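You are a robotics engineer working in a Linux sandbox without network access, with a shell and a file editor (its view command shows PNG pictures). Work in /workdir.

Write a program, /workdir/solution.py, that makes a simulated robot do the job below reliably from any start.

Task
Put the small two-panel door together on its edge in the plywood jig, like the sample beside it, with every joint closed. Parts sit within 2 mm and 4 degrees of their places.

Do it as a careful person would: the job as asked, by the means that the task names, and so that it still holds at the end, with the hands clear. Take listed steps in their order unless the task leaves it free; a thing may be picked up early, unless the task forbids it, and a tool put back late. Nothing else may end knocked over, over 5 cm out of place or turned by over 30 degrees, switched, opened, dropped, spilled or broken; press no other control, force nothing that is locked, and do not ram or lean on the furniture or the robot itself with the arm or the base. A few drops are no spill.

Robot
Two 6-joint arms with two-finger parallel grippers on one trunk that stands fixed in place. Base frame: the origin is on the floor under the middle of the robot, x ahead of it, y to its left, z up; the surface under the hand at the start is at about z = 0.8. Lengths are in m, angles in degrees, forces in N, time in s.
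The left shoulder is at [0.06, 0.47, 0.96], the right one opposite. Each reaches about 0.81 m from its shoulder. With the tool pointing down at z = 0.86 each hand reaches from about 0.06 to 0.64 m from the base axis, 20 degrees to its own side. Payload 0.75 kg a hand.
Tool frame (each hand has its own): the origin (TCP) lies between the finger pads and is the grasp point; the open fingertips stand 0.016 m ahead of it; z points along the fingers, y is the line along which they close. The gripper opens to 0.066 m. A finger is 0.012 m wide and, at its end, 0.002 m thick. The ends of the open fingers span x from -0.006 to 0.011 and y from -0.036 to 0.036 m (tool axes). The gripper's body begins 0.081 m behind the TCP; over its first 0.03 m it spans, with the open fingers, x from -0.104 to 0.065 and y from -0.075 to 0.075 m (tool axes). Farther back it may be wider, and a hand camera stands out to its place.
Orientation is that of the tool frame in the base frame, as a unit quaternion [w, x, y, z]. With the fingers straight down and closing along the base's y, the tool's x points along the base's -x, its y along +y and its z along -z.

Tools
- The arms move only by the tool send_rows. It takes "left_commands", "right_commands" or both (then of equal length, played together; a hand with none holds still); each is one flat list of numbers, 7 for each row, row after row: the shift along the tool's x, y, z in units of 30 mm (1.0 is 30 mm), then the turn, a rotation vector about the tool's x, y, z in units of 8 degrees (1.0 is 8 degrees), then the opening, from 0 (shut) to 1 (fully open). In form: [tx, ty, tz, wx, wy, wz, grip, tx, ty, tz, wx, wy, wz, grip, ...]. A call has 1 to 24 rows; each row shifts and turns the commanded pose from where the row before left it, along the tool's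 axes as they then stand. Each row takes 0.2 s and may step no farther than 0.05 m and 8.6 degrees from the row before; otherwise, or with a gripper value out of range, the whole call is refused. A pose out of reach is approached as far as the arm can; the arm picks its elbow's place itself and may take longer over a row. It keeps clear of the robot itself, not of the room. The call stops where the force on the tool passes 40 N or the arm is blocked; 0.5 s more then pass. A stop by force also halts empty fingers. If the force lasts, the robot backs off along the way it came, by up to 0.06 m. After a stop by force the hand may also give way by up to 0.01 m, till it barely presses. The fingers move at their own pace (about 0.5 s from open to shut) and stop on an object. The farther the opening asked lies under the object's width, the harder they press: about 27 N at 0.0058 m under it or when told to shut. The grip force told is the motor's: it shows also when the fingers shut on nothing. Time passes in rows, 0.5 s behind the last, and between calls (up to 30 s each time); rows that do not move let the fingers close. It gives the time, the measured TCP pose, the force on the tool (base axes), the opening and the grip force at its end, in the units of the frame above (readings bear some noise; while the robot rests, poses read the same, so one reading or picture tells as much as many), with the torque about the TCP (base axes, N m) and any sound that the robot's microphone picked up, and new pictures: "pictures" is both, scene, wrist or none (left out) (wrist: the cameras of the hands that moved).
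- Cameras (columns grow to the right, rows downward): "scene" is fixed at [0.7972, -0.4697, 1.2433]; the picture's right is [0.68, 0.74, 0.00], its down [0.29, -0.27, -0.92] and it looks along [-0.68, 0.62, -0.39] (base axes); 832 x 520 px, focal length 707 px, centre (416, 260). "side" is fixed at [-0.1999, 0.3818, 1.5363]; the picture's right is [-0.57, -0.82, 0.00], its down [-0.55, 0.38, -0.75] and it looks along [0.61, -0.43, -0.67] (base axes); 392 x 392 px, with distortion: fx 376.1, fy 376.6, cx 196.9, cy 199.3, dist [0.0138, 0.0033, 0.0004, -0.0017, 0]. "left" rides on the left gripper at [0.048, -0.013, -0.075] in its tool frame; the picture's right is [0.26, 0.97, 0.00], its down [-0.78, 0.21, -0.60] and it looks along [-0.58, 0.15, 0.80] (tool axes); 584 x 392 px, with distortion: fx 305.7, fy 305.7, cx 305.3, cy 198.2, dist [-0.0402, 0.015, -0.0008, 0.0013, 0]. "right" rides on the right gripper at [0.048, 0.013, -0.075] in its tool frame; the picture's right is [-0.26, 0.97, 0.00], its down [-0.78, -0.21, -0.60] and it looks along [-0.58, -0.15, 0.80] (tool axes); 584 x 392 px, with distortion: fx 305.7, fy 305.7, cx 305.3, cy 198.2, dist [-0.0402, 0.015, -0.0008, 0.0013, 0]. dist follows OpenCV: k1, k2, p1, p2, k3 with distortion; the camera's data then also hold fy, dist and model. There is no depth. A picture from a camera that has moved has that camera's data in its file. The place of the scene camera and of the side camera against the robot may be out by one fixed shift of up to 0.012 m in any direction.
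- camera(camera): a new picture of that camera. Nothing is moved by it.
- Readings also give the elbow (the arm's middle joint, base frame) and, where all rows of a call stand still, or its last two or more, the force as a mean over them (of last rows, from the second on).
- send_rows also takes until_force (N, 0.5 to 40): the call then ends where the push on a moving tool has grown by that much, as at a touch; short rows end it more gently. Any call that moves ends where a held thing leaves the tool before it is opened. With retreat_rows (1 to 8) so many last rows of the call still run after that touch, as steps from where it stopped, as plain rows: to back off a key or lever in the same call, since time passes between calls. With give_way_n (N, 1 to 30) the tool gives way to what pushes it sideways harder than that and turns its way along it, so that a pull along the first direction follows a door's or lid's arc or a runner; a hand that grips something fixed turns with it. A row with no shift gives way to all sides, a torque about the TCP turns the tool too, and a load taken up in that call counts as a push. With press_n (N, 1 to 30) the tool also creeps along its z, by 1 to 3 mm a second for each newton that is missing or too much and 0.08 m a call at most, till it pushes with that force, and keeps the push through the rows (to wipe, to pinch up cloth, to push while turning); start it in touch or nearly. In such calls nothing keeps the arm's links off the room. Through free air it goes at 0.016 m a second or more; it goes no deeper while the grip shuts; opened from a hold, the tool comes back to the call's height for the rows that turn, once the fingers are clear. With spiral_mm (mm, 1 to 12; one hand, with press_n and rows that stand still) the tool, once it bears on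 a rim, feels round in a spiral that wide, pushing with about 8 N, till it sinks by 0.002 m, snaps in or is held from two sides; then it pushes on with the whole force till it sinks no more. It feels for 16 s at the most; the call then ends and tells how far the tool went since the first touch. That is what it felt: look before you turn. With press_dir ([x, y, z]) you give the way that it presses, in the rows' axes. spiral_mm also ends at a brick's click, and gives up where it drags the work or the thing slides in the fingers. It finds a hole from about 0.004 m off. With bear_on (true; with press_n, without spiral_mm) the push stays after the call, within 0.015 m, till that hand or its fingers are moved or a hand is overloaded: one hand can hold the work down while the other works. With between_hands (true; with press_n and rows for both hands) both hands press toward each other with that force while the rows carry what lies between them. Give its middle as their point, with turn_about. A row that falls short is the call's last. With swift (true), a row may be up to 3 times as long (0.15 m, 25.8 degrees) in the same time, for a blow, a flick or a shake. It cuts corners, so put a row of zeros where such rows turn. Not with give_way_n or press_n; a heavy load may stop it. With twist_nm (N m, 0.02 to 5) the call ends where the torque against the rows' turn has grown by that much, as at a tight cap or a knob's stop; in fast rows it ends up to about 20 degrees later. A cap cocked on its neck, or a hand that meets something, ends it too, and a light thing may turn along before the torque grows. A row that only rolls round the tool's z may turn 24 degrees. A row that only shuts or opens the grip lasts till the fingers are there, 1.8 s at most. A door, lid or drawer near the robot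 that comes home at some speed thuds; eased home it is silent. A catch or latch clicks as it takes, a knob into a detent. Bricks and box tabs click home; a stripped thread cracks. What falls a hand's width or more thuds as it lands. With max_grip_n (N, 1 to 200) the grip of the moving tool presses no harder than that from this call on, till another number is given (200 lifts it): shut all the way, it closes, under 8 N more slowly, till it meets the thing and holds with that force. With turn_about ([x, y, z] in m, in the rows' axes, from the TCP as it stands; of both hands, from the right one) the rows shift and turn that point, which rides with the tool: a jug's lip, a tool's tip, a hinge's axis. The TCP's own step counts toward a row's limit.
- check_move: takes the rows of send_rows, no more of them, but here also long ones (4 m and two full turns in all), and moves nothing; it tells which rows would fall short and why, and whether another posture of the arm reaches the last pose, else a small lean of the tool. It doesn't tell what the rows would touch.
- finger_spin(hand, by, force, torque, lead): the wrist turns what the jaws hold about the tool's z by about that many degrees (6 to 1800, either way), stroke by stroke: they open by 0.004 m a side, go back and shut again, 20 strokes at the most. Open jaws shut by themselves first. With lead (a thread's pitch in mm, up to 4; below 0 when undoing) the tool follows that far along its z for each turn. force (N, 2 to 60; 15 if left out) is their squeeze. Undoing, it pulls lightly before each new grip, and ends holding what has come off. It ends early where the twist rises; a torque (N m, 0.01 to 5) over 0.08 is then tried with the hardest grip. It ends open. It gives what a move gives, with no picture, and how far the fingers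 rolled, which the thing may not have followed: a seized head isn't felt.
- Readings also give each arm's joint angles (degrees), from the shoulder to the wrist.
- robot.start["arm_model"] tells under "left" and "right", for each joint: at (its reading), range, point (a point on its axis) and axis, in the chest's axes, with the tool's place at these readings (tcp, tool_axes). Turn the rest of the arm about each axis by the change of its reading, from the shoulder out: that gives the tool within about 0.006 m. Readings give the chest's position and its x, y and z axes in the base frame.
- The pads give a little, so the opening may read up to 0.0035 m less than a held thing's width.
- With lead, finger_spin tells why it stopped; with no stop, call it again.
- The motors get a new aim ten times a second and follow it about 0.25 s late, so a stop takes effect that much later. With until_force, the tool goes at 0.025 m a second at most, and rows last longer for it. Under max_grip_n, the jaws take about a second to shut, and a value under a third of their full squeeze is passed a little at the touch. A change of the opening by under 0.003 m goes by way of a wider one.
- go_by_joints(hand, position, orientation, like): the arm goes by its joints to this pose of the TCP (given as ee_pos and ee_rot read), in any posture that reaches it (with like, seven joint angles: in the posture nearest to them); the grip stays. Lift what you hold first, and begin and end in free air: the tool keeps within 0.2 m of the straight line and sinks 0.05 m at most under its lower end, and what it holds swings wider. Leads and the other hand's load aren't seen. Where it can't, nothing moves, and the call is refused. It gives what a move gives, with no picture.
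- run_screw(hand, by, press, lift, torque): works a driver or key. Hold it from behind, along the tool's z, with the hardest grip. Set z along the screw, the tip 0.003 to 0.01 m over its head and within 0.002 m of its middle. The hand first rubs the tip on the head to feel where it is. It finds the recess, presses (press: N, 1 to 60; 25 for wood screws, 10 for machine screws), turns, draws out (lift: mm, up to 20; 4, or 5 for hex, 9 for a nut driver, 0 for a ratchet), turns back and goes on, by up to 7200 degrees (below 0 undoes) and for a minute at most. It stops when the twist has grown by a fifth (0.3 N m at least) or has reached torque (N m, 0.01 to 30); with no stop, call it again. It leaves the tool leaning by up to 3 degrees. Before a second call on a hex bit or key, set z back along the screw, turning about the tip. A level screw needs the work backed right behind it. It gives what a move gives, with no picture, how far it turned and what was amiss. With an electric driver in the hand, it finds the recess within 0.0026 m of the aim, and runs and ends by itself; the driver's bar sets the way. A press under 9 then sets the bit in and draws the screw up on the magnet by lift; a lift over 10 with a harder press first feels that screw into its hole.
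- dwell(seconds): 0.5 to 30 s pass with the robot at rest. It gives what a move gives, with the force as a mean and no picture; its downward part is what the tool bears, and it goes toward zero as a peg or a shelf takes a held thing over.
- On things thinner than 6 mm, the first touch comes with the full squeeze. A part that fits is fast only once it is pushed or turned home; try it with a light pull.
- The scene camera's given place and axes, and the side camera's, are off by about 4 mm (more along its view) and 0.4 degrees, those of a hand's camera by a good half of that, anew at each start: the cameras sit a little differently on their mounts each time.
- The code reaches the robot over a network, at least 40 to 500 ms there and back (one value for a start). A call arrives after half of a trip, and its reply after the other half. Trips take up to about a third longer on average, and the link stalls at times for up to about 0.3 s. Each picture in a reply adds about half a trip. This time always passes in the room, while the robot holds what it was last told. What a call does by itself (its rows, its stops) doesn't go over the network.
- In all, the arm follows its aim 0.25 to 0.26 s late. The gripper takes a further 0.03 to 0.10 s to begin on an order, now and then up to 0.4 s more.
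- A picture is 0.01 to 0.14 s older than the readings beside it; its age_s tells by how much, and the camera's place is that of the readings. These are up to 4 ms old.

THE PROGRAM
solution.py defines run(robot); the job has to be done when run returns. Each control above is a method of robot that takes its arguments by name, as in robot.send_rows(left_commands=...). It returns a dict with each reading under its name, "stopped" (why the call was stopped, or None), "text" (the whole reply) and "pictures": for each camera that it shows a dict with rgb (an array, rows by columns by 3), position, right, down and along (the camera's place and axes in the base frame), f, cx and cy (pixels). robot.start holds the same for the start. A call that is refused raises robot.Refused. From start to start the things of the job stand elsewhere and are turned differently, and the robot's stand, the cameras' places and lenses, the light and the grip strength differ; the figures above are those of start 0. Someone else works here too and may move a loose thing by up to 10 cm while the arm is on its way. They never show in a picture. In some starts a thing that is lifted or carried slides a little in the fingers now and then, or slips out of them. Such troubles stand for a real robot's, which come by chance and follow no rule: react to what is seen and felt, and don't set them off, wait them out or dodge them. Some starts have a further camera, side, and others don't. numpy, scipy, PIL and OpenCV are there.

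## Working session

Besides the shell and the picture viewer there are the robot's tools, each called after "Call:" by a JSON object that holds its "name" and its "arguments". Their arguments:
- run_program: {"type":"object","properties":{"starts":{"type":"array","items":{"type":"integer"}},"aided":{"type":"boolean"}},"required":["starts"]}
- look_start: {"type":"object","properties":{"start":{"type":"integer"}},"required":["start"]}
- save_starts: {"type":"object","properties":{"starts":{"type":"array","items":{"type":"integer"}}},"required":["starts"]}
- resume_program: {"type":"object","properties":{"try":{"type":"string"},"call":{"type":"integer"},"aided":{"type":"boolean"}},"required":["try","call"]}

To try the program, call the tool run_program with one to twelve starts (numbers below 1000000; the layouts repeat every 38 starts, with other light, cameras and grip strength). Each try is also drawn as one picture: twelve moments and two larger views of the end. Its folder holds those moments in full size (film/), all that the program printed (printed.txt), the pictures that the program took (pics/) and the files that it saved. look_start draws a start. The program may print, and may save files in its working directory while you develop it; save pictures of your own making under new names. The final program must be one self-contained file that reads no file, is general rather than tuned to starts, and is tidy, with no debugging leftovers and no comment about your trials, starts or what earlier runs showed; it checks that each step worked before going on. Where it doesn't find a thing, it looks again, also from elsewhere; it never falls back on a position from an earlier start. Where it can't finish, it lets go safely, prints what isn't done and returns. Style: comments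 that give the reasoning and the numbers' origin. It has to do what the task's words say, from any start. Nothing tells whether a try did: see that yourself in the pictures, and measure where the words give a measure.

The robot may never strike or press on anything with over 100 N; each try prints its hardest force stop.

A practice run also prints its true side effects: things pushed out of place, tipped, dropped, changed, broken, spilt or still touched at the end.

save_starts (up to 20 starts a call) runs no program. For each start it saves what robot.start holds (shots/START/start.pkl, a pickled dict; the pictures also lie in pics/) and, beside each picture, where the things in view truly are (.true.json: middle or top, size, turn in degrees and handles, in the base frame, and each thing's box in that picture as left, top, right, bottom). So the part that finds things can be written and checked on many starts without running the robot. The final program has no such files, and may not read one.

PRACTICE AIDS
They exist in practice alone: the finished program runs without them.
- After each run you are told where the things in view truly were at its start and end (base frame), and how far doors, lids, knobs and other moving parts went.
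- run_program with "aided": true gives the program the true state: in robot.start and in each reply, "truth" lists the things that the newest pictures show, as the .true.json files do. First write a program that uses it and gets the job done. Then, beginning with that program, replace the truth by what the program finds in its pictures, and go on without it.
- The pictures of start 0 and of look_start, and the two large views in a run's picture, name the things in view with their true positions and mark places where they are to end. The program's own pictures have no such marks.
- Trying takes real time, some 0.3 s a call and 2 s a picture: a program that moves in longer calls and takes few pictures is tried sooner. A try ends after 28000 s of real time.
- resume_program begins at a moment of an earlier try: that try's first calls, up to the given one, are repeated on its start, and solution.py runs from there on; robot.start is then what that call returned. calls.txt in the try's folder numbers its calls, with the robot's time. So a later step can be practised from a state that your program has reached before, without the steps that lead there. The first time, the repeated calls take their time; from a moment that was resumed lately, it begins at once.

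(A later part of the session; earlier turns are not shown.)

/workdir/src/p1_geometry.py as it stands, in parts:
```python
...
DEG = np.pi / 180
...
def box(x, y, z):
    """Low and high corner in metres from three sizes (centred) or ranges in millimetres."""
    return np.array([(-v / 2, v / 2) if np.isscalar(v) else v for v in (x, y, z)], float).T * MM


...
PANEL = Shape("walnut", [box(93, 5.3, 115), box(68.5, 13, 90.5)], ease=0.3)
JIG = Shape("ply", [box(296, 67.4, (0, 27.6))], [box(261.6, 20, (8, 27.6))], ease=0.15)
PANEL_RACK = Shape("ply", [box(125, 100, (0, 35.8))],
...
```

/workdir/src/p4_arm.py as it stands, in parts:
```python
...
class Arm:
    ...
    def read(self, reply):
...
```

```bash
cd /workdir && cat src/p2_body.py && cat src/p3_belief.py
```

```text
# --------------------------------------------------------------------------------------
# The arm's kinematics and outline
# --------------------------------------------------------------------------------------

# From robot.start["arm_model"]: upper arm (with its crank), forearm, wrist centre to TCP.
# Both arms are described with the right one's joint signs, from the shoulder.
UPPER, CRANK, FOREARM, HAND = 0.30585, 11.227 * DEG, 0.3, 0.2
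TOOL_AT_ZERO = rot(90 * DEG * EY)
# Joint ranges less a margin; the elbow stays bent and the wrist off its singular straight.
JOINT_RANGE = np.array([[-165, -90, 26, -165, 14, -168], [165, 66, 168, 165, 121, 168]]) * DEG


def links(q):
    """Elbow, wrist centre, tool pose and joint axes for joint angles q (..., 6)."""
    def turn(axis, angle):
        return rot(angle[..., None] * axis)

    waist = turn(EZ, q[..., 0])
    elbow = (waist @ turn(EY, q[..., 1] + CRANK))[..., 2] * UPPER
    forearm = waist @ turn(EY, q[..., 1] + q[..., 2] - 90 * DEG)
    wrist = elbow + forearm[..., 0] * FOREARM
    hand = forearm @ turn(EX, q[..., 3]) @ turn(EY, q[..., 4])
    tool = pose(hand @ turn(EX, q[..., 5]) @ TOOL_AT_ZERO, wrist + hand[..., 0] * HAND)
    axes = [waist[..., 2], waist[..., 1], waist[..., 1], forearm[..., 0], hand[..., 1], hand[..., 0]]
    return elbow, wrist, tool, axes


def forward(q):
    return links(q)[2]


def jacobian(q):
    elbow, wrist, tool, axes = links(q)
    arms = tool[:3, 3] - np.array([0 * elbow, 0 * elbow, elbow, wrist, wrist, wrist])
    return np.c_[np.cross(axes, arms), axes].T


def joints_for(T):
    """Joint angles for tool poses; beyond its reach the arm comes out straight."""
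    wrist = T[..., :3, 3] - T[..., :3, 2] * HAND
    waist, out = np.arctan2(wrist[..., 1], wrist[..., 0]), np.hypot(wrist[..., 0], wrist[..., 1])
    cosine = ((wrist * wrist).sum(-1) - UPPER ** 2 - FOREARM ** 2) / (2 * UPPER * FOREARM)
    bend = np.arccos(np.clip(cosine, -1, 1))
    lean = np.arctan2(out, wrist[..., 2]) \
        - np.arctan2(FOREARM * np.sin(bend), UPPER + FOREARM * np.cos(bend))
    forearm = rot(waist[..., None] * EZ) @ rot((lean + bend - 90 * DEG)[..., None] * EY)
    M = np.swapaxes(forearm, -1, -2) @ T[..., :3, :3] @ TOOL_AT_ZERO.T
    return np.stack([waist, lean - CRANK, bend + CRANK, np.arctan2(M[..., 1, 0], -M[..., 2, 0]),
                     np.arccos(np.clip(M[..., 0, 0], -1, 1)),
                     np.arctan2(M[..., 0, 1], M[..., 0, 2])], -1)


def leeway(q):
    """How far the joint nearest to the end of its range is from it."""
    return np.minimum(q - JOINT_RANGE[0], JOINT_RANGE[1] - q).min(-1)


OPEN = 66 * MM
TIP = 16 * MM
# The gripper's outline in tool axes (mm), from the task's figures and side-on pictures of it.
# A finger's cross-sections: z, x from and to, and y from and to beyond half the opening.
FINGER = np.array([[16, -3, 8, 0, 2.5], [11, -5, 10, 0.4, 4.5], [5, -7, 12, 0.9, 7],
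                   [-3, -10, 15, 1.5, 10], [-13, -14, 18, 2.3, 14], [-27, -20, 24, 3.4, 20],
                   [-44, -28, 30, 4.8, 26], [-58, -24, 24, 6, 27], [-75, -21, 21, 6, 27]]) * MM
# The fingers' rail, the motor, the housing on -x, the hand camera on +x and the wrist.
HOUSING = np.array([box((-37, 21), 152, (-98, -74)), box((-39, 20), 64, (-145, -98)),
                    box((-113, -39), 54, (-138, -92)), box((21, 65), 50, (-94, -70)),
                    box(60, 60, (-200, -145))])
HOUSING_SKIN = skin(HOUSING, 26 * MM)
LINK_RADIUS = 42 * MM


def finger_points(gap):
    return np.array([(x, side * (gap / 2 + y), z) for z, x0, x1, y0, y1 in FINGER
                     for x in (x0, (x0 + x1) / 2, x1) for y in (y0, y1) for side in (1, -1)])


def gripper_points(gap):
    return np.r_[finger_points(gap), HOUSING_SKIN]


def gripper_boxes(gap):
    boxes = list(HOUSING)
    for (a, b), side in itertools.product(zip(FINGER, FINGER[1:]), (1, -1)):
        _, x0, x1, y0, y1 = (a + b) / 2
        inner, outer = side * (gap / 2 + y0), side * (gap / 2 + y1)
        boxes.append([[x0, min(inner, outer), b[0]], [x1, max(inner, outer), a[0]]])
    return np.array(boxes)


# --------------------------------------------------------------------------------------
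# What is known: one Kalman filter over the poses of arms, cameras and things
# --------------------------------------------------------------------------------------

class Belief:
    """Frames, and the joint covariance P of their errors (six entries each)."""

    def __init__(self):
        self.frames, self.P = [], np.zeros((0, 0))

    def correct(self, x):
        for frame, step in zip(self.frames, x.reshape(-1, 6)):
            frame.correct(step)

    def save(self):
        return self.P.copy(), [dict(vars(frame)) for frame in self.frames]

    def restore(self, saved):
        self.P = saved[0].copy()
        for frame, state in zip(self.frames, saved[1]):
            vars(frame).update(state)


class Frame:
    """An uncertain pose, given in its parent's axes."""

    def __init__(self, belief, local, sigma, parent=None):
        self.belief, self.span = belief, slice(len(belief.P), len(belief.P) + 6)
        belief.frames.append(self)
        belief.P = np.pad(belief.P, (0, 6))
        self.put(local, sigma, parent)

    @property
    def T(self):
        return self.local if self.parent is None else self.parent.T @ self.local

    def put(self, local, sigma, parent=None):
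        self.local, self.parent = local, parent
        self.fade(0, sigma)

    def fade(self, keep, sigma):
        """Keeps that share of the frame's error, and adds a new one."""
        P = self.belief.P
        P[self.span] *= keep
        P[:, self.span] *= keep
        P[self.span, self.span] += np.diag(sigma ** 2)

    def correct(self, step):
        self.local = nudge(self.local, step)

    def own_jacobian(self):
        return np.eye(6)

    def jacobian(self, at):
        """How the belief's entries shift the point `at`, riding with this frame, and turn it."""
        J = np.zeros((6, len(self.belief.P))) if self.parent is None else self.parent.jacobian(at)
        axes = np.eye(3) if self.parent is None else self.parent.T[:3, :3]
        carry = np.r_[lever(at - self.T[:3, 3]), np.eye(6)[3:]]
        J[:, self.span] = carry @ np.kron(np.eye(2), axes) @ self.own_jacobian()
        return J

    def attach(self, parent):
        """From now on the frame rides with `parent`, or with None it stays where it is."""
        T, P = self.T, self.belief.P
        J, origin = self.jacobian(T[:3, 3]), np.eye(4)
        if parent is not None:
            J, origin = J - parent.jacobian(T[:3, 3]), parent.T
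        change = np.eye(len(P))
        change[self.span] = np.kron(np.eye(2), origin[:3, :3].T) @ J
        self.belief.P = change @ P @ change.T
        self.local, self.parent = inverse(origin) @ T, parent


class Joints(Frame):
    """The tool's pose at the joint readings q; its six errors are the joints' zero offsets."""

    offsets = q = np.zeros(6)

    def correct(self, step):
        self.offsets = self.offsets + step
        self.local = forward(self.q + self.offsets)

    def own_jacobian(self):
        return jacobian(self.q + self.offsets)


class Thing(Frame):
    def __init__(self, belief, name, shape, T, sigma):
        super().__init__(belief, T, sigma)
        self.name, self.shape = name, shape

    @property
    def solid(self):
        return self.shape.boxes, self.T


# --------------------------------------------------------------------------------------
# Pictures, and the fit of known shapes to their edges
# --------------------------------------------------------------------------------------

BINS = 12


def camera_pose(picture):
    u, _, v = np.linalg.svd(np.array([picture[k] for k in ("right", "down", "along")], float).T)
    return pose(u @ v, picture["position"])


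class View:
    """One picture with its edges, its wood colours and where the robot hides the view."""

    def __init__(self, picture, camera, robot_solids):
        self.camera, self.fixed = camera, None
        self.focal = np.array([picture["f"], picture.get("fy", picture["f"])])
        self.centre = np.array([picture["cx"], picture["cy"]]) - 0.5
        self.dist = np.array(picture.get("dist", np.zeros(5)), float)
        rgb = cv2.GaussianBlur(np.float32(picture["rgb"]), (0, 0), 0.7)
        self.size = np.array(rgb.shape[1::-1])
        self.image = rgb @ np.float32([[1 / 3, 1, -0.5], [1 / 3, 0, 1], [1 / 3, -1, -0.5]])

        # Warmth is log(red / blue) over that of the pale bench: about 0.45 on plywood and
        # 0.6 to 1.3 on maple, whatever the brightness. The casts differ by up to 0.15.
        self.light = rgb.max(-1)
        warmth = np.log((rgb[..., 0] + 2) / (rgb[..., 2] + 2))
        pale = warmth[(self.light > 100) & (warmth < 0.25)]
        self.warmth = warmth - (np.median(pale) if len(pale) > 2000 else 0.07)

        # The robot is black; so is its table, hence only black within its outline counts.
        black = np.uint8((self.light < 100) & (self.light - rgb.min(-1) < 8 + 0.25 * self.light))
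        black = cv2.dilate(cv2.morphologyEx(black, cv2.MORPH_OPEN, np.ones((3, 3))), np.ones((9, 9)))
        grid = np.stack(np.meshgrid(*[np.arange(4, n + 4, 8) for n in self.size]), -1)
        outline = cast(self.T[:3, 3], self.rays(grid), robot_solids)[1] >= 0
        outline = cv2.dilate(np.uint8(outline.reshape(grid.shape[:2])), np.ones((5, 5)))
        self.hidden = black * np.kron(outline, np.ones((8, 8)))[:len(rgb), :self.size[0]] > 0

    @property
    def T(self):
        return self.camera.T if self.fixed is None else self.fixed

    def to_edge(self):
        """For each of BINS directions, every pixel's distance to an edge that runs that way."""
        level = cv2.GaussianBlur(self.image[..., 0], (0, 0), 1.5)[..., None] + 25
        gx, gy = (cv2.Sobel(self.image, cv2.CV_32F, *k, scale=250) / level for k in ((1, 0), (0, 1)))
        a, b, c = (gx * gx).sum(-1), (gy * gy).sum(-1), (gx * gy).sum(-1)
        angle, size = np.arctan2(2 * c, a - b) / 2, np.sqrt((a + b) / 2 + np.hypot((a - b) / 2, c))
        edges = cv2.Canny(np.int16(size * np.cos(angle)), np.int16(size * np.sin(angle)), 50, 100,
                          L2gradient=True) * ~self.hidden > 0
        return np.stack([cv2.distanceTransform(
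            np.uint8(~edges | (np.cos(2 * (angle - k * np.pi / BINS)) < np.cos(30 * DEG))),
            cv2.DIST_L2, 3) for k in range(BINS)])

    def project(self, X):
        T = self.T
        Y = (X - T[:3, 3]) @ T[:3, :3]
        x = np.clip(Y[..., :2] / np.maximum(Y[..., 2:], MM), -1.6, 1.6)
        (k1, k2, p1, p2), r = self.dist[:4], (x * x).sum(-1, keepdims=True)
        x = x * (1 + k1 * r + k2 * r * r + 2 * (x @ [p2, p1])[..., None]) + r * [p2, p1]
        return x * self.focal + self.centre

    def slope(self, X):
        """How the pixels of the points X change with them (2 x 3 each)."""
        steps = self.project(X[..., None, :] + np.eye(4, 3) * 1e-6)
        return np.swapaxes(steps[..., :3, :] - steps[..., 3:, :], -1, -2) / 1e-6

    def rays(self, pixels):
        x = cv2.undistortPoints(((pixels - self.centre) / self.focal).reshape(-1, 1, 2),
                                np.eye(3), self.dist)[:, 0]
        return np.c_[x, np.ones(len(x))] @ self.T[:3, :3].T

    def pixel(self, u):
        """Whether the places u can be seen, and their index into the picture."""
        k = np.clip(u + 0.5, 0, self.size - 1).astype(int)
        index = k[..., 1], k[..., 0]
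        return ((k > 3) & (k < self.size - 4)).all(-1) & ~self.hidden[index], index

    def outline(self, shape, T, solids, pitch):
        """Points about `pitch` pixels apart on the shape's edges that no solid hides.

        Gives their numbers, places, pixels and the edges' normals in the picture.
        """
        camera, R = self.T, T[:3, :3]
        eye, X = camera[:3, 3], apply(T, shape.points)
        facing = unit((eye - X) @ R)
        k = np.flatnonzero((np.maximum((shape.face_a * facing).sum(1), (shape.face_b * facing).sum(1)) > 0.02)
                           & ((X - eye) @ camera[:3, 2] > 0.03))
        u = self.project(X[k])
        along = self.project(X[k] + shape.along[k] @ R.T * MM) - u
        scale = np.linalg.norm(along, axis=1) + 1e-9
        keep = (shape.rank[k] % np.maximum(1, np.round(pitch / (1.5 * scale))) == 0) \
            & (shape.to_corner[k] / MM * scale > 2) & ((u > -30) & (u < self.size + 30)).all(1)
        k, u, along = k[keep], u[keep], along[keep]
        proud = X[k] + (shape.face_a + shape.face_b)[k] @ R.T * (shape.ease + 0.2 * MM)
        keep = cast(eye, proud - eye, solids)[0] > 1
        return k[keep], X[k[keep]], u[keep], unit(along[keep])[:, ::-1] * [1, -1]

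    def edges_near(self, u, normal, window):
        """Along each normal, the offset of the likeliest edge and its contrast."""
        s = np.arange(-window - 2, window + 2.1, 0.5)
        line = u[:, None] + s[:, None] * normal[:, None]
        profile = sum(cv2.remap(self.image, np.float32(line + (normal[:, ::-1] * [a, -a])[:, None]),
                                None, cv2.INTER_LINEAR, borderMode=cv2.BORDER_REPLICATE)
                      for a in (-1.2, 0, 1.2)) / 3
        change = np.linalg.norm(profile[:, 3:] - profile[:, :-3], axis=-1) / 1.5
        a, b, c, s = change[:, :-2], change[:, 1:-1], change[:, 2:], s[1:-4] + 0.75
        contrast = b / ((profile[:, 4:-1, 0] + profile[:, 1:-4, 0]) / 2 + 25)
        contrast *= (b >= a) & (b > c) & (contrast > 0.025)
        best = np.arange(len(u)), (np.minimum(contrast, 0.12) * np.exp(-0.85 * (s / window) ** 2)).argmax(1)
        return s[best[1]] + 0.25 * ((a - c) / np.minimum(a - 2 * b + c, -1e-6))[best], contrast[best]


def direction_bin(normal):
    return np.round(np.arctan2(normal[..., 1], normal[..., 0]) / np.pi * BINS).astype(int) % BINS


def against(view, thing):
    """How the belief's entries move the thing against the view's camera (6 x entries)."""
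    at = thing.T[:3, 3]
    return thing.jacobian(at) - (view.camera.jacobian(at) if view.fixed is None else 0)


def search(frame, pairs, solids, rng):
    """Tries poses all over the frame's uncertainty; gives the correction that fits best.

    A cross-entropy search on the distance to like-running edges. It is left out where
    the outlines are known to a pixel or so, which `fit` takes in by itself.
    """
    P = frame.belief.P
    G = frame.jacobian(frame.T[:3, 3])
    modes = np.linalg.solve(np.linalg.cholesky(G @ P @ G.T + 1e-12 * np.eye(6)), G @ P).T
    groups = []
    for view, thing in pairs:
        k, X, u, normal = view.outline(thing.shape, thing.T, solids, 5)
        # A long edge counts little more than a short one, which alone fixes the way along it.
        edge = thing.shape.edge[k]
        keep = rng.random(len(k)) < 1.3 / np.sqrt(np.bincount(edge)[edge])
        X, u, normal = X[keep], u[keep], normal[keep]
        J = view.slope(X) @ lever(X - thing.T[:3, 3]) @ (against(view, thing) @ modes)
        groups.append((view, u, direction_bin(normal), J))
    shifts = np.concatenate([np.linalg.norm(group[3], axis=(1, 2)) for group in groups])
    if len(shifts) < 15 or np.percentile(shifts, 80) < 1.5:
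        return np.zeros(len(P))
    every = len(shifts) // 400 + 1
    tries = rng.normal(size=(1500, 6))
    for blur in np.geomspace(np.clip(np.median(shifts) / 2, 2, 6), 1.2, 9):
        score = -0.5 * (tries ** 2).sum(1)
        for view, u, bins, J in groups:
            seen, index = view.pixel(u[::every] + np.tensordot(tries, J[::every], (1, 2)))
            near = np.exp(-0.5 * (view.to_edge[(bins[::every], *index)] / blur) ** 2)
            score += np.where(seen, near, 0.35).sum(1)
        best = tries[np.argsort(-score)[:40]]
        scatter = rng.multivariate_normal(np.zeros(6), 0.4 * np.cov(best.T) + 1e-5 * np.eye(6), 480)
        tries = np.r_[best, np.tile(best, (12, 1)) + scatter]
    return modes @ best[0]


def measure(view, thing, solids, window):
    """Edge offsets in pixels, their weights, and how they change with the thing's step."""
    k, X, u, normal = view.outline(thing.shape, thing.T, solids, 5)
    edge, apart = thing.shape.edge[k], u[:, None] - u
    # Two edges that nearly coincide in the picture blur into one, and tell nothing.
    twin = (np.abs((apart * normal[:, None]).sum(-1)) < 3) & ((apart ** 2).sum(-1) < 30) \
        & (np.abs(normal @ normal.T) > 0.9) & (edge[:, None] != edge)
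    keep = view.pixel(u)[0] & ~twin.any(1)
    if not keep.any():
        return None
    X, normal, edge = X[keep], normal[keep], edge[keep]
    offset, contrast = view.edges_near(u[keep], normal, window)
    # A point is good to 0.3 px, but those of one edge share another 0.2 px; edges that lie
    # on the bench are smeared by their shadow.
    length = np.bincount(edge)[edge]
    weight = np.minimum(contrast / 0.08, 1) / (0.09 + 0.04 * length)
    weight[X[:, 2] < BENCH + 2 * MM] *= 0.1
    slope = (normal[:, None] @ view.slope(X) @ lever(X - thing.T[:3, 3]))[:, 0]
    return offset, weight, slope, length ** -0.5


def fit(belief, pairs, solids, start):
    """Updates the belief from the edges of (view, thing) pairs, beginning at `start`.

    An iterated filter step with robust weights. `solids` gives the present occluders.
    Returns the share of edge points that were found, and how many there were to find.
    """
    x, P = start, belief.P
    belief.correct(x)
    for window in (4, 3, 2):
        occluders = solids()
        seen = [(view, thing, *edges) for view, thing in pairs
                if (edges := measure(view, thing, occluders, window))]
        if not seen:
            belief.correct(-x)
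            return 0.0, 0
        G = np.concatenate([against(view, thing) for view, thing, *_ in seen])
        # The shapes are not exact, and an earlier picture's camera is known less well.
        floor = [spread(0.08, 0.04) if view.fixed is None else spread(0.5, 0.2) for view, *_ in seen]
        S = G @ P @ G.T + np.diag(np.concatenate(floor) ** 2)
        y = now = (G @ x).reshape(-1, 6)
        for cut in np.linspace(window, window / 2, 5):
            A, b = np.zeros_like(S), np.zeros(len(S))
            for n, (_, _, offset, weight, g, _) in enumerate(seen):
                miss = offset - g @ (y[n] - now[n])
                gw = g.T * weight * np.maximum(1 - (miss / cut) ** 2, 0) ** 2
                block = slice(6 * n, 6 * n + 6)
                A[block, block], b[block] = gw @ g, gw @ (offset + g @ now[n])
            gain = np.linalg.inv(np.eye(len(S)) + A @ S)
            y = (S @ gain @ b).reshape(-1, 6)
        x, before = P @ G.T @ gain @ b, x
        belief.correct(x - before)
    P = P - P @ G.T @ gain @ A @ G @ P
    belief.P = (P + P.T) / 2
    found = np.concatenate([(weight > 0) & (np.abs(offset - g @ (y[n] - now[n])) < 0.9)
                            for n, (_, _, offset, weight, g, _) in enumerate(seen)])
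    return np.average(found, weights=np.concatenate([entry[-1] for entry in seen])), len(found)
```

```bash
cd /workdir && cat src/p4_arm.py src/p5_cell.py src/p6_grasp.py
```

```text
# --------------------------------------------------------------------------------------
# One arm: where it truly is, and how to get it to a pose in spite of its friction
# --------------------------------------------------------------------------------------

# Friction holds a moving joint about this far behind its command.
DRAG = np.array([0.17, 0.6, 0.35, 0.2, 0.15, 0.2]) * DEG


def sag(q):
    """How far the arm's weight takes shoulder and elbow beyond their commands."""
    elbow, wrist, tool, _ = links(q)
    out = np.stack([elbow, wrist, tool[..., :3, 3]], -2) @ unit(wrist * [1, 1, 0])[..., None]
    return out[..., 0] @ np.array([[0, 0.9, -2.3, 0, 0, 0], [0, 1.2, 1.8, 0, 0, 0], [0, 0.3, 0.5, 0, 0, 0]]) * DEG


class Arm:
    """The readings miss the true pose by offsets of the base, the joints and the camera's mount.

    The filter learns those from the pictures. What then remains (about 0.25 mm and 0.08
    degrees) is the `tool` frame's own error, which is drawn anew as the arm moves on.
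    """

    def __init__(self, robot, belief, side):
        self.robot, self.side, start = robot, side, robot.start
        shoulder = np.add(start["chest position"], start["arm_model"][side]["point"][1])
        self.nominal = pose(p=shoulder)
        self.base = Frame(belief, self.nominal, np.r_[10 * MM, 6 * MM, 6 * MM, np.full(3, 0.6 * DEG)])
        self.joints = Joints(belief, np.eye(4), np.array([1, 1, 1, 2.5, 2.5, 2]) * DEG, self.base)
        self.tool = Frame(belief, np.eye(4), spread(0, 0), self.joints)
        self.read(start)
        mount = inverse(self.nominal @ forward(self.q)) @ camera_pose(start["pictures"][side])
        self.camera = Frame(belief, mount, spread(4, 0.3), self.tool)
        self.aim, self.bias, self.drag = self.q - sag(self.q), np.zeros(6), DRAG
        self.opening, self.load, self.mate = OPEN, None, None

    @property
    def q(self):
        return self.joints.q

    @property
    def T(self):
        return self.tool.T

    def read(self, reply):
        turn = Rotation.from_quat(np.roll(reply[self.side + "_ee_rot"], -1)).as_matrix()
        q = joints_for(inverse(self.nominal) @ pose(turn, reply[self.side + "_ee_pos"]))
        self.gap, self.force = reply[self.side + "_finger_gap"], np.array(reply[self.side + "_ft_force"])
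        if (q != self.q).any():
            keep = 0.8 * np.exp(-np.abs(q - self.q).max() / (30 * DEG))
            self.tool.fade(keep, spread(0.25, 0.08) * np.sqrt(1 - keep ** 2))
            self.tool.local = nudge(np.eye(4), keep * step_to(np.eye(4), self.tool.local))
            self.joints.q = q
            self.joints.correct(0)

    def pose_at(self, q):
        return self.base.T @ forward(q + self.joints.offsets)

    def solids(self):
        """The gripper, and the upper arm and forearm as square bars."""
        solids = [(gripper_boxes(self.gap), self.T)]
        elbow, wrist, _, axes = links(self.q + self.joints.offsets)
        for a, b in ((0 * elbow, elbow), (elbow, wrist)):
            along, r = unit(b - a), LINK_RADIUS
            bar = np.array([[[-r, -r, -r], [np.linalg.norm(b - a) + r, r, r]]])
            solids.append((bar, self.base.T @ pose(np.c_[along, axes[1], np.cross(along, axes[1])], a)))
        return solids

    def clearance(self, Q, points, obstacles):
        """For joint readings Q: how far the forearm and these points of the tool keep off."""
        elbow, wrist, tool, _ = links(Q + self.joints.offsets)
        limb = elbow[..., None, :] + np.linspace(0, 1, 8)[:, None] * (wrist - elbow)[..., None, :]
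        return np.minimum(distance(apply(self.base.T @ tool, points), obstacles).min(-1),
                          distance(apply(self.base.T, limb), obstacles, 0.1).min(-1) - LINK_RADIUS)

    def points(self):
        """The outline of the gripper and of what it holds, in tool axes."""
        points = gripper_points(self.gap)
        return points if self.load is None else np.r_[points, apply(self.load.local, self.load.shape.skin)]

    def reading_for(self, T):
        """The joint readings at which the tool truly is at T."""
        return joints_for(inverse(self.base.T) @ T @ inverse(self.tool.local)) - self.joints.offsets

    def send(self, aims, opening=None, rest=1, **options):
        """Commands these joint angles, one row each, and then `rest` rows of standing still."""
        if opening is not None:
            self.opening = opening
        aims = [*aims] + [aims[-1] if len(aims) else self.aim] * rest
        for n in range(0, len(aims), 24):
            T = forward(np.array([self.aim, *aims[n:n + 24]]))
            steps = inverse(T[:-1]) @ T[1:]
            rows = np.c_[steps[:, :3, 3] / (30 * MM),
                         Rotation.from_matrix(steps[:, :3, :3]).as_rotvec() / (8 * DEG),
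                         np.full(len(steps), np.clip(self.opening / OPEN, 0, 1))]
            reply = self.robot.send_rows(**{self.side + "_commands": rows.ravel().tolist()}, **options)
            self.read(reply)
            self.mate.read(reply)
            self.aim = aims[n:n + 24][-1]
            if reply["stopped"]:
                self.aim = self.q
                raise Setback(f"the {self.side} arm was stopped: {reply['stopped']}")
        return reply

    def command(self, q, way=0):
        """The command that brings the joints to q, if they get there going that way."""
        return q - sag(q) + self.bias + way * self.drag

    def follow(self, path, pace=25 * MM, free=True, start=None, **options):
        """Takes the joints along a path of readings, each command as far ahead as they trail.

        In free air, what the joints miss at the end goes into the next commands, and these
        end in the middle of the friction, where the arm stays put instead of creeping.
        """
        path = np.array([self.q if start is None else start, *path])
        fine = np.concatenate([path[:1]] + [np.linspace(a, b, 21)[1:] for a, b in zip(path, path[1:])])
        shifts = np.linalg.norm(np.diff(forward(fine)[:, :3, 3], axis=0), axis=1)
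        turns = np.abs(np.diff(fine, axis=0)) @ [1, 1, 1, 1, 1, 0.7]
        length = np.r_[0, np.cumsum(np.maximum(shifts / pace, turns / (7 * DEG)) + 1e-9)]
        # Rows grow from and shrink to nothing over three rows, so that nothing overshoots.
        count = int(length[-1] + 2.9)
        sizes = np.minimum(3, np.minimum(np.arange(count) + 1, count - np.arange(count)))
        marks = np.cumsum(sizes) / sizes.sum() * length[-1]
        aims, last, way = [], path[0], np.zeros(6)
        for q in np.transpose([np.interp(marks, length, joint) for joint in fine.T]):
            going = np.abs(q - last) > 0.05 * DEG
            way, last = np.where(going, np.sign(q - last), way), np.where(going, q, last)
            aims.append(self.command(q, way))
        if not free:
            return self.send(aims, **options)
        reply = self.send(aims + aims[-1:] * 2 + [self.command(path[-1])], rest=0, **options)
        miss = np.clip(path[-1] - self.q, -DEG, DEG)
        self.bias = self.bias + 0.6 * miss * np.abs(way)
        return reply

    def line(self, T, start=None):
        """Joint readings along the straight line to the pose T."""
        start = self.T if start is None else start
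        return self.reading_for(nudge(start, np.linspace(0, 1, 9)[1:, None] * step_to(start, T)))


# --------------------------------------------------------------------------------------
# The work cell: looking at things and moving among them
# --------------------------------------------------------------------------------------

# In the base frame (mm): the bench top, and the robot's own table, pole and arm bases.
ROOM = np.array([box(3000, 3000, (700, 800)), box((-500, 168), 1500, (700, 834)),
                 box((-200, 0), 140, (700, 2000)),
                 box((-60, 165), (-570, -370), (700, 990)), box((-60, 165), (370, 570), (700, 990))])
PARKED = np.array([-10, -25, 95, 0, 100, 0]) * DEG


class Cell:
    def __init__(self, robot):
        self.robot, self.belief, self.rng = robot, Belief(), np.random.default_rng(0)
        self.arms = [Arm(robot, self.belief, side) for side in ("left", "right")]
        self.arms[0].mate, self.arms[1].mate = self.arms[::-1]
        self.scene = Frame(self.belief, camera_pose(robot.start["pictures"]["scene"]), spread(8, 0.5))
        self.cameras = {"scene": self.scene, **{arm.side: arm.camera for arm in self.arms}}
        self.fixtures, self.parts, self.furniture = [], [], [(ROOM, np.eye(4))]

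    def solids(self):
        return [thing.solid for thing in self.fixtures + self.parts]

    def obstacles(self, *left_out):
        things = [thing for thing in self.fixtures + self.parts if thing not in left_out]
        return self.furniture + [(thing.shape.bulk, thing.T) for thing in things]

    def view(self, name, picture):
        robot = grown([solid for arm in self.arms for solid in arm.solids()], 3 * MM)
        return View(picture, self.cameras[name], robot)

    def match(self, frame, pairs, least):
        """Fits the pairs, searching over the frame's pose. Keeps a fit that finds enough edges."""
        saved = self.belief.save()
        share, count = fit(self.belief, pairs, self.solids, search(frame, pairs, self.solids(), self.rng))
        if share < least or count < 20:
            self.belief.restore(saved)
        return share, count

    def look(self, *arms, scene=False):
        """Pictures from these hands, whose cameras are then placed by the fixtures in them.

        They come with a row of standing still, and so with readings of the same moment.
        """
        still = {arm.side + "_commands": [0] * 6 + [arm.opening / OPEN] for arm in arms}
        reply = self.robot.send_rows(**still, pictures="both" if scene else "wrist")
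        for arm in self.arms:
            arm.read(reply)
        views = [self.view(name, reply["pictures"][name]) for name in [arm.side for arm in arms] + ["scene"] * scene]
        for view in views[:len(arms)]:
            self.match(view.camera, [(view, thing) for thing in self.fixtures], 0.65)
        return views

    def track(self, thing, views, sigma):
        """Finds a thing again that may have moved by about sigma."""
        thing.fade(1, sigma)
        return self.match(thing, [(view, thing) for view in views], 0.6)

    def route(self, arm, goal, margin=25 * MM):
        """A clear way to the joint readings `goal`: straight, or over two raised points."""
        obstacles = self.obstacles(arm.load) + arm.mate.solids()
        points, start = arm.points(), arm.q
        at_ends = arm.clearance(np.array([start, goal]), points, obstacles)
        raised = self.rng.uniform(0, 1, (400, 2, 1)) * np.linspace(0, 1, 400)[:, None, None] ** 0.5
        vias = np.array([start, goal]) + raised * DEG * (
            [0, -45, 15, 0, 10, 0] + self.rng.normal(size=(400, 2, 6)) * [6, 8, 20, 20, 20, 20])
        for via in np.clip(vias, *JOINT_RANGE):
            path = np.array([start, *via, goal])
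            Q = np.concatenate([np.linspace(a, b, int(np.abs(b - a).sum() / (4 * DEG)) + 2)
                                for a, b in zip(path, path[1:])])
            # Near its ends the way may be as tight as they are.
            off = np.abs(Q[:, None] - [start, goal]).max(-1)
            needed = np.minimum(margin, (at_ends - MM + off * 0.1).min(1))
            if all((arm.clearance(Q[k], points, obstacles) > needed[k]).all()
                   for k in (slice(2, None, 5), slice(None))):
                return path[1:]
        return None

    def travel(self, arm, goal, **options):
        path = self.route(arm, goal, **options)
        if path is None:
            raise Setback(f"the {arm.side} arm has no clear way")
        arm.follow(path)

    def park(self, arm):
        self.travel(arm, PARKED * [1 if arm.side == "right" else -1, 1, 1, 1, 1, 1])

    def viewpoints(self, arm, target, near, far, margin, count=3000):
        """Clear, reachable joint readings at which the hand's camera has the target in sight."""
        toward = unit(self.rng.normal(size=(count, 3)))
        toward[:, 2] = -np.abs(toward[:, 2])
        right = unit(np.cross(toward, self.rng.normal(size=(count, 3))))
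        # The fingers hide the lower half of the picture, so the target goes above its middle.
        R = np.stack([right, np.cross(toward, right), toward], -1) @ rot(-14 * DEG * EX)
        eye = target - toward * self.rng.uniform(near, far, (count, 1))
        T = pose(R, eye) @ inverse(arm.camera.local)
        Q = arm.reading_for(T)
        Q = Q[(leeway(Q) > 0) & (np.abs(Q[:, 3]) < 100 * DEG)][:300]
        obstacles = self.obstacles(arm.load) + arm.mate.solids()
        return Q[arm.clearance(Q, arm.points(), obstacles) > margin]


# --------------------------------------------------------------------------------------
# Choosing grasps
# --------------------------------------------------------------------------------------

# The fingers close in towards their tips, so the pads bear mainly on this patch.
PINCH = np.array([2.5, 0, 10]) * MM
PAD = np.array([(x, 0, z) for x in (-2, 2.5, 7) for z in (1, 6, 10, 14)]) * MM


@functools.cache
def grasps(shape):
    """Tool poses in the part's axes, the part's width there, and a cost for a poor hold."""
    ends = (-43, -34, -20, 0, 20, 34, 43)
    if shape is STILE:
        places = [(0, 1, itertools.product((-60, -30, -12, 0, 12, 30, 60), [0], (-11, -5, 5, 11))),
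                  (0, 2, itertools.product((-30, 0, 30), (-2, 2), [0]))]
    elif shape is PANEL:
        places = [(1, 1, itertools.product((-22, -10, 0, 10, 22), [0], (-38, -30, 30, 38)))]
    else:
        places = [(0, 0, itertools.product([0], (-3, 0, 3), ends)),
                  (0, 1, itertools.product((-10, 0, 10), [0], ends)),
                  (1, 0, itertools.product([0], [0], (-61, 61)))]
    angles = np.arange(0, 360, 7.5)[:, None] * DEG
    poses, widths, costs = [], [], []
    for block, axis, points in places:
        half, closing = shape.bulk[block, 1], np.eye(3)[axis]
        for point, side in itertools.product(np.array(list(points)) * MM, (closing, -closing)):
            across = np.roll(closing, 1)
            R = rot(angles * closing) @ np.c_[across, side, np.cross(across, side)]
            T = pose(R, point - R @ PINCH)
            borne = (np.abs(apply(T, PAD)) < half).all(-1).mean(-1)
            # The part's weight turns it in the fingers the more, the farther off they hold.
            lever_cost = (np.linalg.norm(point) / (50 * MM)) ** 2 * (2 if shape is STILE else 0.3)
            good = borne > 0.3
            poses.append(T[good])
            widths.append(np.full(good.sum(), 2 * half[axis]))
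            costs.append(3 * (1 - borne[good]) ** 2 + lever_cost)
    return np.concatenate(poses), np.concatenate(widths), np.concatenate(costs)


def posture_cost(Q):
    """Grows as the joints near the ends of their ranges; infinite beyond."""
    free = leeway(Q)
    return np.where(free > 0, np.exp(-free / (8 * DEG)) + 0.3 * Q[..., 3] ** 2, np.inf)


def backed(T, length):
    return moved(T, -length * T[..., :3, 2])


def reach_cost(cell, arm, part, T, rise):
    """For each grasp of the part at T: the cost of the arm getting there, and the room it has.

    The hand has to come and go along its fingers, and to move the part upright by `rise`.
    """
    poses, widths, costs = grasps(part.shape)
    tool = T @ poses
    way = arm.reading_for(np.stack([tool, backed(tool, APPROACH), moved(tool, rise * EZ)], 1))
    cost = costs + posture_cost(way).max(1) + np.where(np.ptp(way, axis=1).max(1) < 45 * DEG, 0, np.inf)
    obstacles, room = cell.obstacles(part), np.zeros(len(poses))
    for width in np.unique(widths):
        k = np.flatnonzero(np.isfinite(cost) & (widths == width))
        fingers = finger_points(width + 2 * PLAY)
        # The fingertips may all but touch the bench; the rest of the hand keeps well off.
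        tips = distance(apply(tool[k], fingers), obstacles).min(-1)
        k, tips = k[tips > MM], tips[tips > MM]
        body = arm.clearance(way[k], HOUSING_SKIN, obstacles + [(part.shape.bulk, T)]).min(-1)
        k, tips, body = k[body > 8 * MM], tips[body > 8 * MM], body[body > 8 * MM]
        near = np.concatenate([apply(thing.T, thing.shape.skin) for thing in cell.parts + cell.fixtures
                               if thing is not part])
        near = near[np.linalg.norm(near - T[:3, 3], axis=1) < 0.2]
        outline = [(gripper_boxes(width + 2 * PLAY), np.eye(4))]
        poked = distance(apply(inverse(tool[k]), near), outline, 20 * MM).min(-1, initial=20 * MM)
        room[k] = np.minimum(tips, poked)
        cost[k] += 2 * np.exp(-room[k] / (2 * MM)) + 2 * np.exp(-(body - 8 * MM) / (8 * MM))
    return np.where(room > MM, cost, np.inf)


APPROACH = 35 * MM
PLAY = 4 * MM
```

```bash
cd /workdir && cat dev/dev.py dev/exp.py solution.py build.py mont.py
```

```text
"""Development helpers: recording, truth, drawing."""
import pickle, numpy as np, cv2, sys, time
np.set_printoptions(linewidth=220,suppress=True,precision=2)
sys.path.insert(0,'/workdir')
from mont import mont
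import lib
from lib import *
U=np.array([1e3,1e3,1e3,57.3,57.3,57.3])
def log(*a): print(*a,file=open('log.txt','a'))
class Rec:
    def __init__(s,robot): s.robot=robot; s.start=robot.start; s.calls=[]; s.Refused=robot.Refused; s.truth=robot.start.get('truth')
    def __getattr__(s,name):
        def f(**kw):
            o=getattr(s.robot,name)(**kw); s.calls.append((name,kw,o)); s.last=o
            if o.get('truth'): s.truth=o['truth']
            return o
        return f
    def save(s): pickle.dump((s.start,s.calls),open('rec.pkl','wb'))
KIND={'door stile':STILE,'end rail':END_RAIL,'cross rail':CROSS_RAIL,'raised panel':PANEL,'sample door':SAMPLE}
def tpose(t): return pose(rot(t['yaw']*DEG*EZ)@rot(t['tilt']*DEG*EX),t['centre'])
def truth_things(bl,truth):
    x,y,_=[t for t in truth if t['name']=='sample door'][0]['centre']; R=rot(90*DEG*EZ); flat=np.array([2*MM,2*MM,0,0,0,.5*DEG])
    fx=[Thing(bl,'jig',JIG,pose(R,[x-.045,y-.3,.8]),flat*0),Thing(bl,'prack',PANEL_RACK,pose(R,[x-.135,y-.05,.8]),flat),Thing(bl,'rrack',RAIL_RACK,pose(p=[x-.09,y-.535,.8]),flat),Thing(bl,'sample',SAMPLE,pose(R,[x,y,.8]),flat)]
    parts=[Thing(bl,t['name'],KIND[t['name']],tpose(t),spread(1,1)) for t in truth if t['name'] in KIND and t['name']!='sample door']
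    return fx,parts
def draw(view,rgb,things,scale=2,solids=None,hidden=True):
    im=rgb[...,::-1].copy()
    if hidden: im[view.hidden,0]=np.minimum(im[view.hidden,0],200)+40
    im=cv2.resize(im,None,fx=scale,fy=scale,interpolation=cv2.INTER_CUBIC); solids=solids or [t.solid for t in things]
    for t in things:
        for p in view.outline(t.shape,t.T,solids,4)[2]: dot(im,p,scale)
    return im
def dot(im,p,scale,c=(0,255,0),r=6): cv2.circle(im,tuple(np.round(((p+.5)*scale-.5)*8).astype(int)),r,c,-1,cv2.LINE_AA,3)
def seeded(robot,cls=None,views=5):
    """cell with things from the truth, arms calibrated"""
    c=(cls or Cell)(robot); c.fixtures,c.parts=truth_things(c.belief,robot.start['truth']); j=c.fixtures[0].T[:3,3]
    c.furniture.append((np.array([box((102,600),(-231,415),(0,31)),box((120,200),(-785,-245),(0,34)),box((235,600),2000,(0,150))]),pose(p=j)))
    for n in('scene','left','right'):
        v=c.view(n,robot.start['pictures'][n]); log(n,c.match(v.camera,[(v,t) for t in c.fixtures],.65))
    for a in c.arms: c.park(a)
    for a in c.arms:
        seen=[a.q]
        for k in range(views):
            Q=c.viewpoints(a,j+[0,0.05*(1 if a.side=='left' else -1),0.03],0.22,0.35,0.049)
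            q=Q[np.argmax(np.linalg.norm(Q[:,None]-np.array(seen),axis=-1).min(1))]; seen.append(q)
            c.travel(a,q,margin=0.045); v=c.look(a)
            log(a.side,len(Q),q/DEG,'err',(a.q-q)/DEG,'bias',a.bias/DEG)
            for p in c.parts: c.track(p,v,spread(0,0))
        c.park(a)
    return c
def tr(robot,thing):
    ts=[t for t in robot.truth if t['name']==thing.name]
    if not ts: return None
    t=min(ts,key=lambda t:np.linalg.norm(t['centre']-thing.T[:3,3])); return t['centre'],t['yaw'],t['tilt'],t['foot_top_z']
def est(thing):
    T=thing.T; return T[:3,3].round(4).tolist(),round(np.degrees(np.arctan2(T[1,0],T[0,0])),1),round(np.degrees(np.arccos(T[2,2])),1)
from dev import *
FLIPS={STILE:[np.eye(3),rot(np.pi*EZ)],END_RAIL:[np.eye(3),rot(np.pi*EX)]}
FLIPS[CROSS_RAIL]=FLIPS[PANEL]=[np.eye(3),rot(np.pi*EX),rot(np.pi*EY),rot(np.pi*EZ)]
def desc(T): return 'tilt %.0f az %.0f xup %.2f'%(np.degrees(np.arccos(-T[2,2])),np.degrees(np.arctan2(T[1,2],T[0,2])),T[2,0])
N=[0]
def snap(c,views,tag):
    N[0]+=1; ims=[]
    for v in views: ims.append(draw(v,v.rgb,c.fixtures+c.parts,2,hidden=False))
    mont(ims,2,f'd{N[0]:02d}_{tag}.jpg')
_v=Cell.view
def view(s,name,picture):
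    v=_v(s,name,picture); v.rgb=picture['rgb']; return v
Cell.view=view
def direct(c,part,seat,rise,arms=None):
    best=(np.inf,)
    for a in arms or c.arms:
        pick=reach_cost(c,a,part,part.T,0.04)
        for F in FLIPS[part.shape]:
            cost=pick+reach_cost(c,a,part,seat@pose(F),rise); k=cost.argmin()
            if cost[k]<best[0]: best=(cost[k],a,k,seat@pose(F))
    return best
def settle(a,T,tries=3,tol=0.5*MM):
    for n in range(tries):
        a.follow(a.line(T),pace=10*MM); e=step_to(a.T,T); log('  settle',e*U)
        if np.linalg.norm(e[:3])<tol: break
def pick(c,a,part,k,lift=0.045):
    G,w=grasps(part.shape)[0][k],grasps(part.shape)[1][k]
    log('pick',part.name,a.side,desc(part.T@G),'pinch',apply(G,PINCH[None])*1e3,'w',w)
    a.send([],opening=OPEN)
    c.travel(a,a.reading_for(backed(part.T@G,APPROACH)))
    v=c.look(a); log(' track',c.track(part,v,spread(1,1)),est(part),tr(c.robot,part))
    a.send([],opening=w+2*PLAY+2*MM)
    settle(a,backed(part.T@G,0.012),2,MM); settle(a,part.T@G,2,MM)
    o=a.send([],opening=0,rest=4); log(' gap',a.gap,o[a.side+'_grasp_force'],a.force)
    part.attach(a.tool); a.load=part; L0=part.local
    a.follow(a.line(moved(a.T,lift*EZ)),pace=10*MM)
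    v=c.look(a,scene=True); log(' held',c.track(part,v,spread(2,2)),step_to(L0,part.local)*U,est(part),tr(c.robot,part),a.gap); snap(c,v,'held')
def observe(c,b,target,axis):
    Q=c.viewpoints(b,target,0.15,0.3,0.035,6000); C=b.pose_at(Q)@b.camera.local
    d=target-C[:,:3,3]; r=np.linalg.norm(d,axis=1)
    sol=c.solids()+b.mate.solids()
    vis=np.array([cast(e,dd[None],sol)[0][0]>0.93 for e,dd in zip(C[:,:3,3],d)])
    s=np.linalg.norm(np.cross(unit(d),axis),axis=1)**2/r*vis*(1-0.5*unit(d)[:,2]**2)
    log(' observer',len(Q),d[s.argmax()]); c.travel(b,Q[s.argmax()])

def tiperr(part,seat,tip): return (apply(part.T,tip[None])[0]-apply(seat,tip[None])[0])
def goto(a,part,T,**kw): a.follow(a.line(T@inverse(part.local)),**kw)
def hover(c,a,part,seat,depth,tip,refs=(),obs=True):
    b=a.mate; L0=part.local; log('place',part.name,desc(seat@inverse(part.local)))
    c.travel(a,a.reading_for(moved(seat,(depth+0.025)*EZ)@inverse(part.local)))
    H=moved(seat,(depth+0.005)*EZ); goto(a,part,H,pace=10*MM)
    if obs: observe(c,b,apply(H,tip[None])[0],EX)
    for n in range(2):
        v=c.look(a,b,scene=True)
        for r in refs: c.track(r,v,spread(0.1,0.1))
        log(' hover',c.track(part,v,spread(2,2) if n==0 else spread(.05,.05)),step_to(L0,part.local)*U,est(part),tr(c.robot,part))
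        G=part.jacobian(apply(part.T,tip[None])[0]); log('   sd',np.sqrt(np.diag(G@c.belief.P@G.T))*U)
        if n==0: settle(a,H@inverse(part.local),2)
    snap(c,v,'hover')
def Q(a,part,T): return a.reading_for(T@inverse(part.local))
def push(a,part,seat,tip,h0,h1,tag='push'):
    q0=Q(a,part,moved(seat,h0*EZ)); a.follow([Q(a,part,moved(seat,h1*EZ))],start=q0,pace=3*MM,free=False)
    log('  ',tag,round(h1*1e3,1),tiperr(part,seat,tip)*1e3,step_to(seat,part.T)[3:]/DEG,a.force)
def wiggle(a,part,seat,tip,h,amps,dirs=(EX,)):
    P=[Q(a,part,moved(seat,h*EZ+s*amp*MM*d)) for amp in amps for d in dirs for s in(1,-1)]+[Q(a,part,moved(seat,h*EZ))]
    a.follow(P,start=P[-1],pace=3*MM,free=False); log('   wiggle',amps,round(h*1e3,1),tiperr(part,seat,tip)*1e3,step_to(seat,part.T)[3:]/DEG,a.force)
def release(c,a,part,seat):
    b=a.mate; L0=part.local
    v=c.look(a,b,scene=True); log(' down',c.track(part,v,spread(2,2)),step_to(L0,part.local)*U,est(part),tr(c.robot,part)); snap(c,v,'down')
    a.send([a.command(a.q)]); a.send([],opening=a.gap+0.012,rest=3); part.put(seat,spread(1,1)); a.load=None
    a.follow(a.line(backed(a.T,APPROACH)),pace=10*MM); a.send([],opening=OPEN)
    v=c.look(a,b,scene=True); log(' released',c.track(part,v,spread(1,1)),est(part),step_to(seat,part.T)*U,tr(c.robot,part)); snap(c,v,'released')
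def peck(a,part,seat,tip,depth,off,over=5*MM):
    S=moved(seat,off*MM); goto(a,part,moved(seat,(depth+0.006)*EZ+off*MM),pace=5*MM)
    goto(a,part,moved(S,(depth+0.0015)*EZ),pace=3*MM); e0=tiperr(part,seat,tip)*1e3; r0=step_to(seat,part.T)[3:]/DEG
    q=a.q; dq=Q(a,part,moved(part.T,-(e0[2]*MM-depth+over)*EZ))-q
    a.send([a.aim+(dq*t+np.sign(dq)*DRAG*(np.abs(dq)>.1*DEG)) for t in(.25,.5,.75,1)],rest=2); e1=tiperr(part,seat,tip)*1e3
    log('   peck',off,'hover',e0-[0,0,depth*1e3],r0,'end',e1-[0,0,depth*1e3])
import sys; sys.path.insert(0,'/workdir/dev')
from exp import *
def run(robot):
    robot=Rec(robot)
    try:
        c=seeded(robot,views=4); jig=c.fixtures[0]
        st=[p for p in c.parts if p.shape is STILE and p.T[2,2]>0][0]
        cost,a,k,seat=direct(c,st,moved(jig.T,0.0295*EZ),0.03); log('cost',cost)
        pick(c,a,st,k); tip=np.array([0,0,-.0175]); d=0.0156
        hover(c,a,st,seat,d,tip)
        for x,y in [(0,0),(1,0),(-1,0),(0,1),(0,-1),(2,0),(-2,0),(0,2),(0,-2),(0,0),(0,0)]: peck(a,st,seat,tip,d,np.array([x,y,0.]),7*MM)
        goto(a,st,moved(seat,(d+.002)*EZ),pace=3*MM)
        push(a,st,seat,tip,d+.002,d-.006); wiggle(a,st,seat,tip,d-.006,[3],(EX,EY)); push(a,st,seat,tip,d-.006,-.003); wiggle(a,st,seat,tip,-.003,[3],(EX,EY))
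        release(c,a,st,seat); c.park(a.mate); c.park(a)
        r=[p for p in c.parts if p.shape is CROSS_RAIL][0]
        cost,a,k,seat=direct(c,r,moved(st.T,0.0675*EZ),0.03); log('cost',cost)
        pick(c,a,r,k); tip=np.array([0,0,-.069*np.sign(seat[2,2])]); d=0.019
        hover(c,a,r,seat,d,tip,[st])
        for x in [0,.5,-.5,1,-1,1.5,-1.5,2,-2,0,.5,-.5,1,-1,1.5,-1.5,0,0]: peck(a,r,seat,tip,d,np.array([x,0,0.]))
        for x in(2,-2,3,-3):
            S=moved(seat,x*MM*EX); goto(a,r,moved(S,(d+.006)*EZ),pace=5*MM); goto(a,r,moved(S,(d+.002)*EZ),pace=3*MM)
            push(a,r,S,tip,d+.002,d-.004,f'off {x}')
            for amp in(3,6,9): wiggle(a,r,S,tip,d-.004,[amp])
        goto(a,r,moved(seat,(d+.006)*EZ),pace=5*MM); hover(c,a,r,seat,d,tip,[st],False)
        push(a,r,seat,tip,d+.005,d-.004); wiggle(a,r,seat,tip,d-.004,[3,6]); push(a,r,seat,tip,d-.004,.006); wiggle(a,r,seat,tip,.006,[3,6],(EY,)); push(a,r,seat,tip,.006,-.004); push(a,r,seat,tip,-.004,-.012)
        release(c,a,r,seat)
    finally: robot.save()
"""build.py [parts...] -> concatenates src parts into dev/lib.py"""
import glob
src=''.join(open(f).read() for f in sorted(glob.glob('/workdir/src/p*.py')))
open('/workdir/dev/lib.py','w').write(src)
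import sys, cv2, numpy as np
def mont(files, cols, out, scale=1.0, labels=None):
    ims=[cv2.imread(f) if isinstance(f,str) else f for f in files]
    h=max(i.shape[0] for i in ims); w=max(i.shape[1] for i in ims)
    rows=(len(ims)+cols-1)//cols
    M=np.zeros((rows*h,cols*w,3),np.uint8)
    for k,i in enumerate(ims):
        M[(k//cols)*h:(k//cols)*h+i.shape[0],(k%cols)*w:(k%cols)*w+i.shape[1]]=i
        if labels: cv2.putText(M,str(labels[k]),((k%cols)*w+5,(k//cols)*h+22),0,0.7,(0,255,0),2)
    if scale!=1: M=cv2.resize(M,None,fx=scale,fy=scale,interpolation=cv2.INTER_AREA if scale<1 else cv2.INTER_CUBIC)
    cv2.imwrite(out,M)
```

```bash
cd /workdir && python - <<'E'
import re
s=open('src/p4_arm.py').read()
s=s.replace("turns / (7 * DEG)","turns / (6 * DEG)")
open('src/p4_arm.py','w').write(s)
s=open('src/p1_geometry.py').read()
s=s.replace("[box(261.6, 20, (8, 27.6))]","[box(261.6, 20, (12, 27.6))]")
open('src/p1_geometry.py','w').write(s)
E
python build.py
```

```text
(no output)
```

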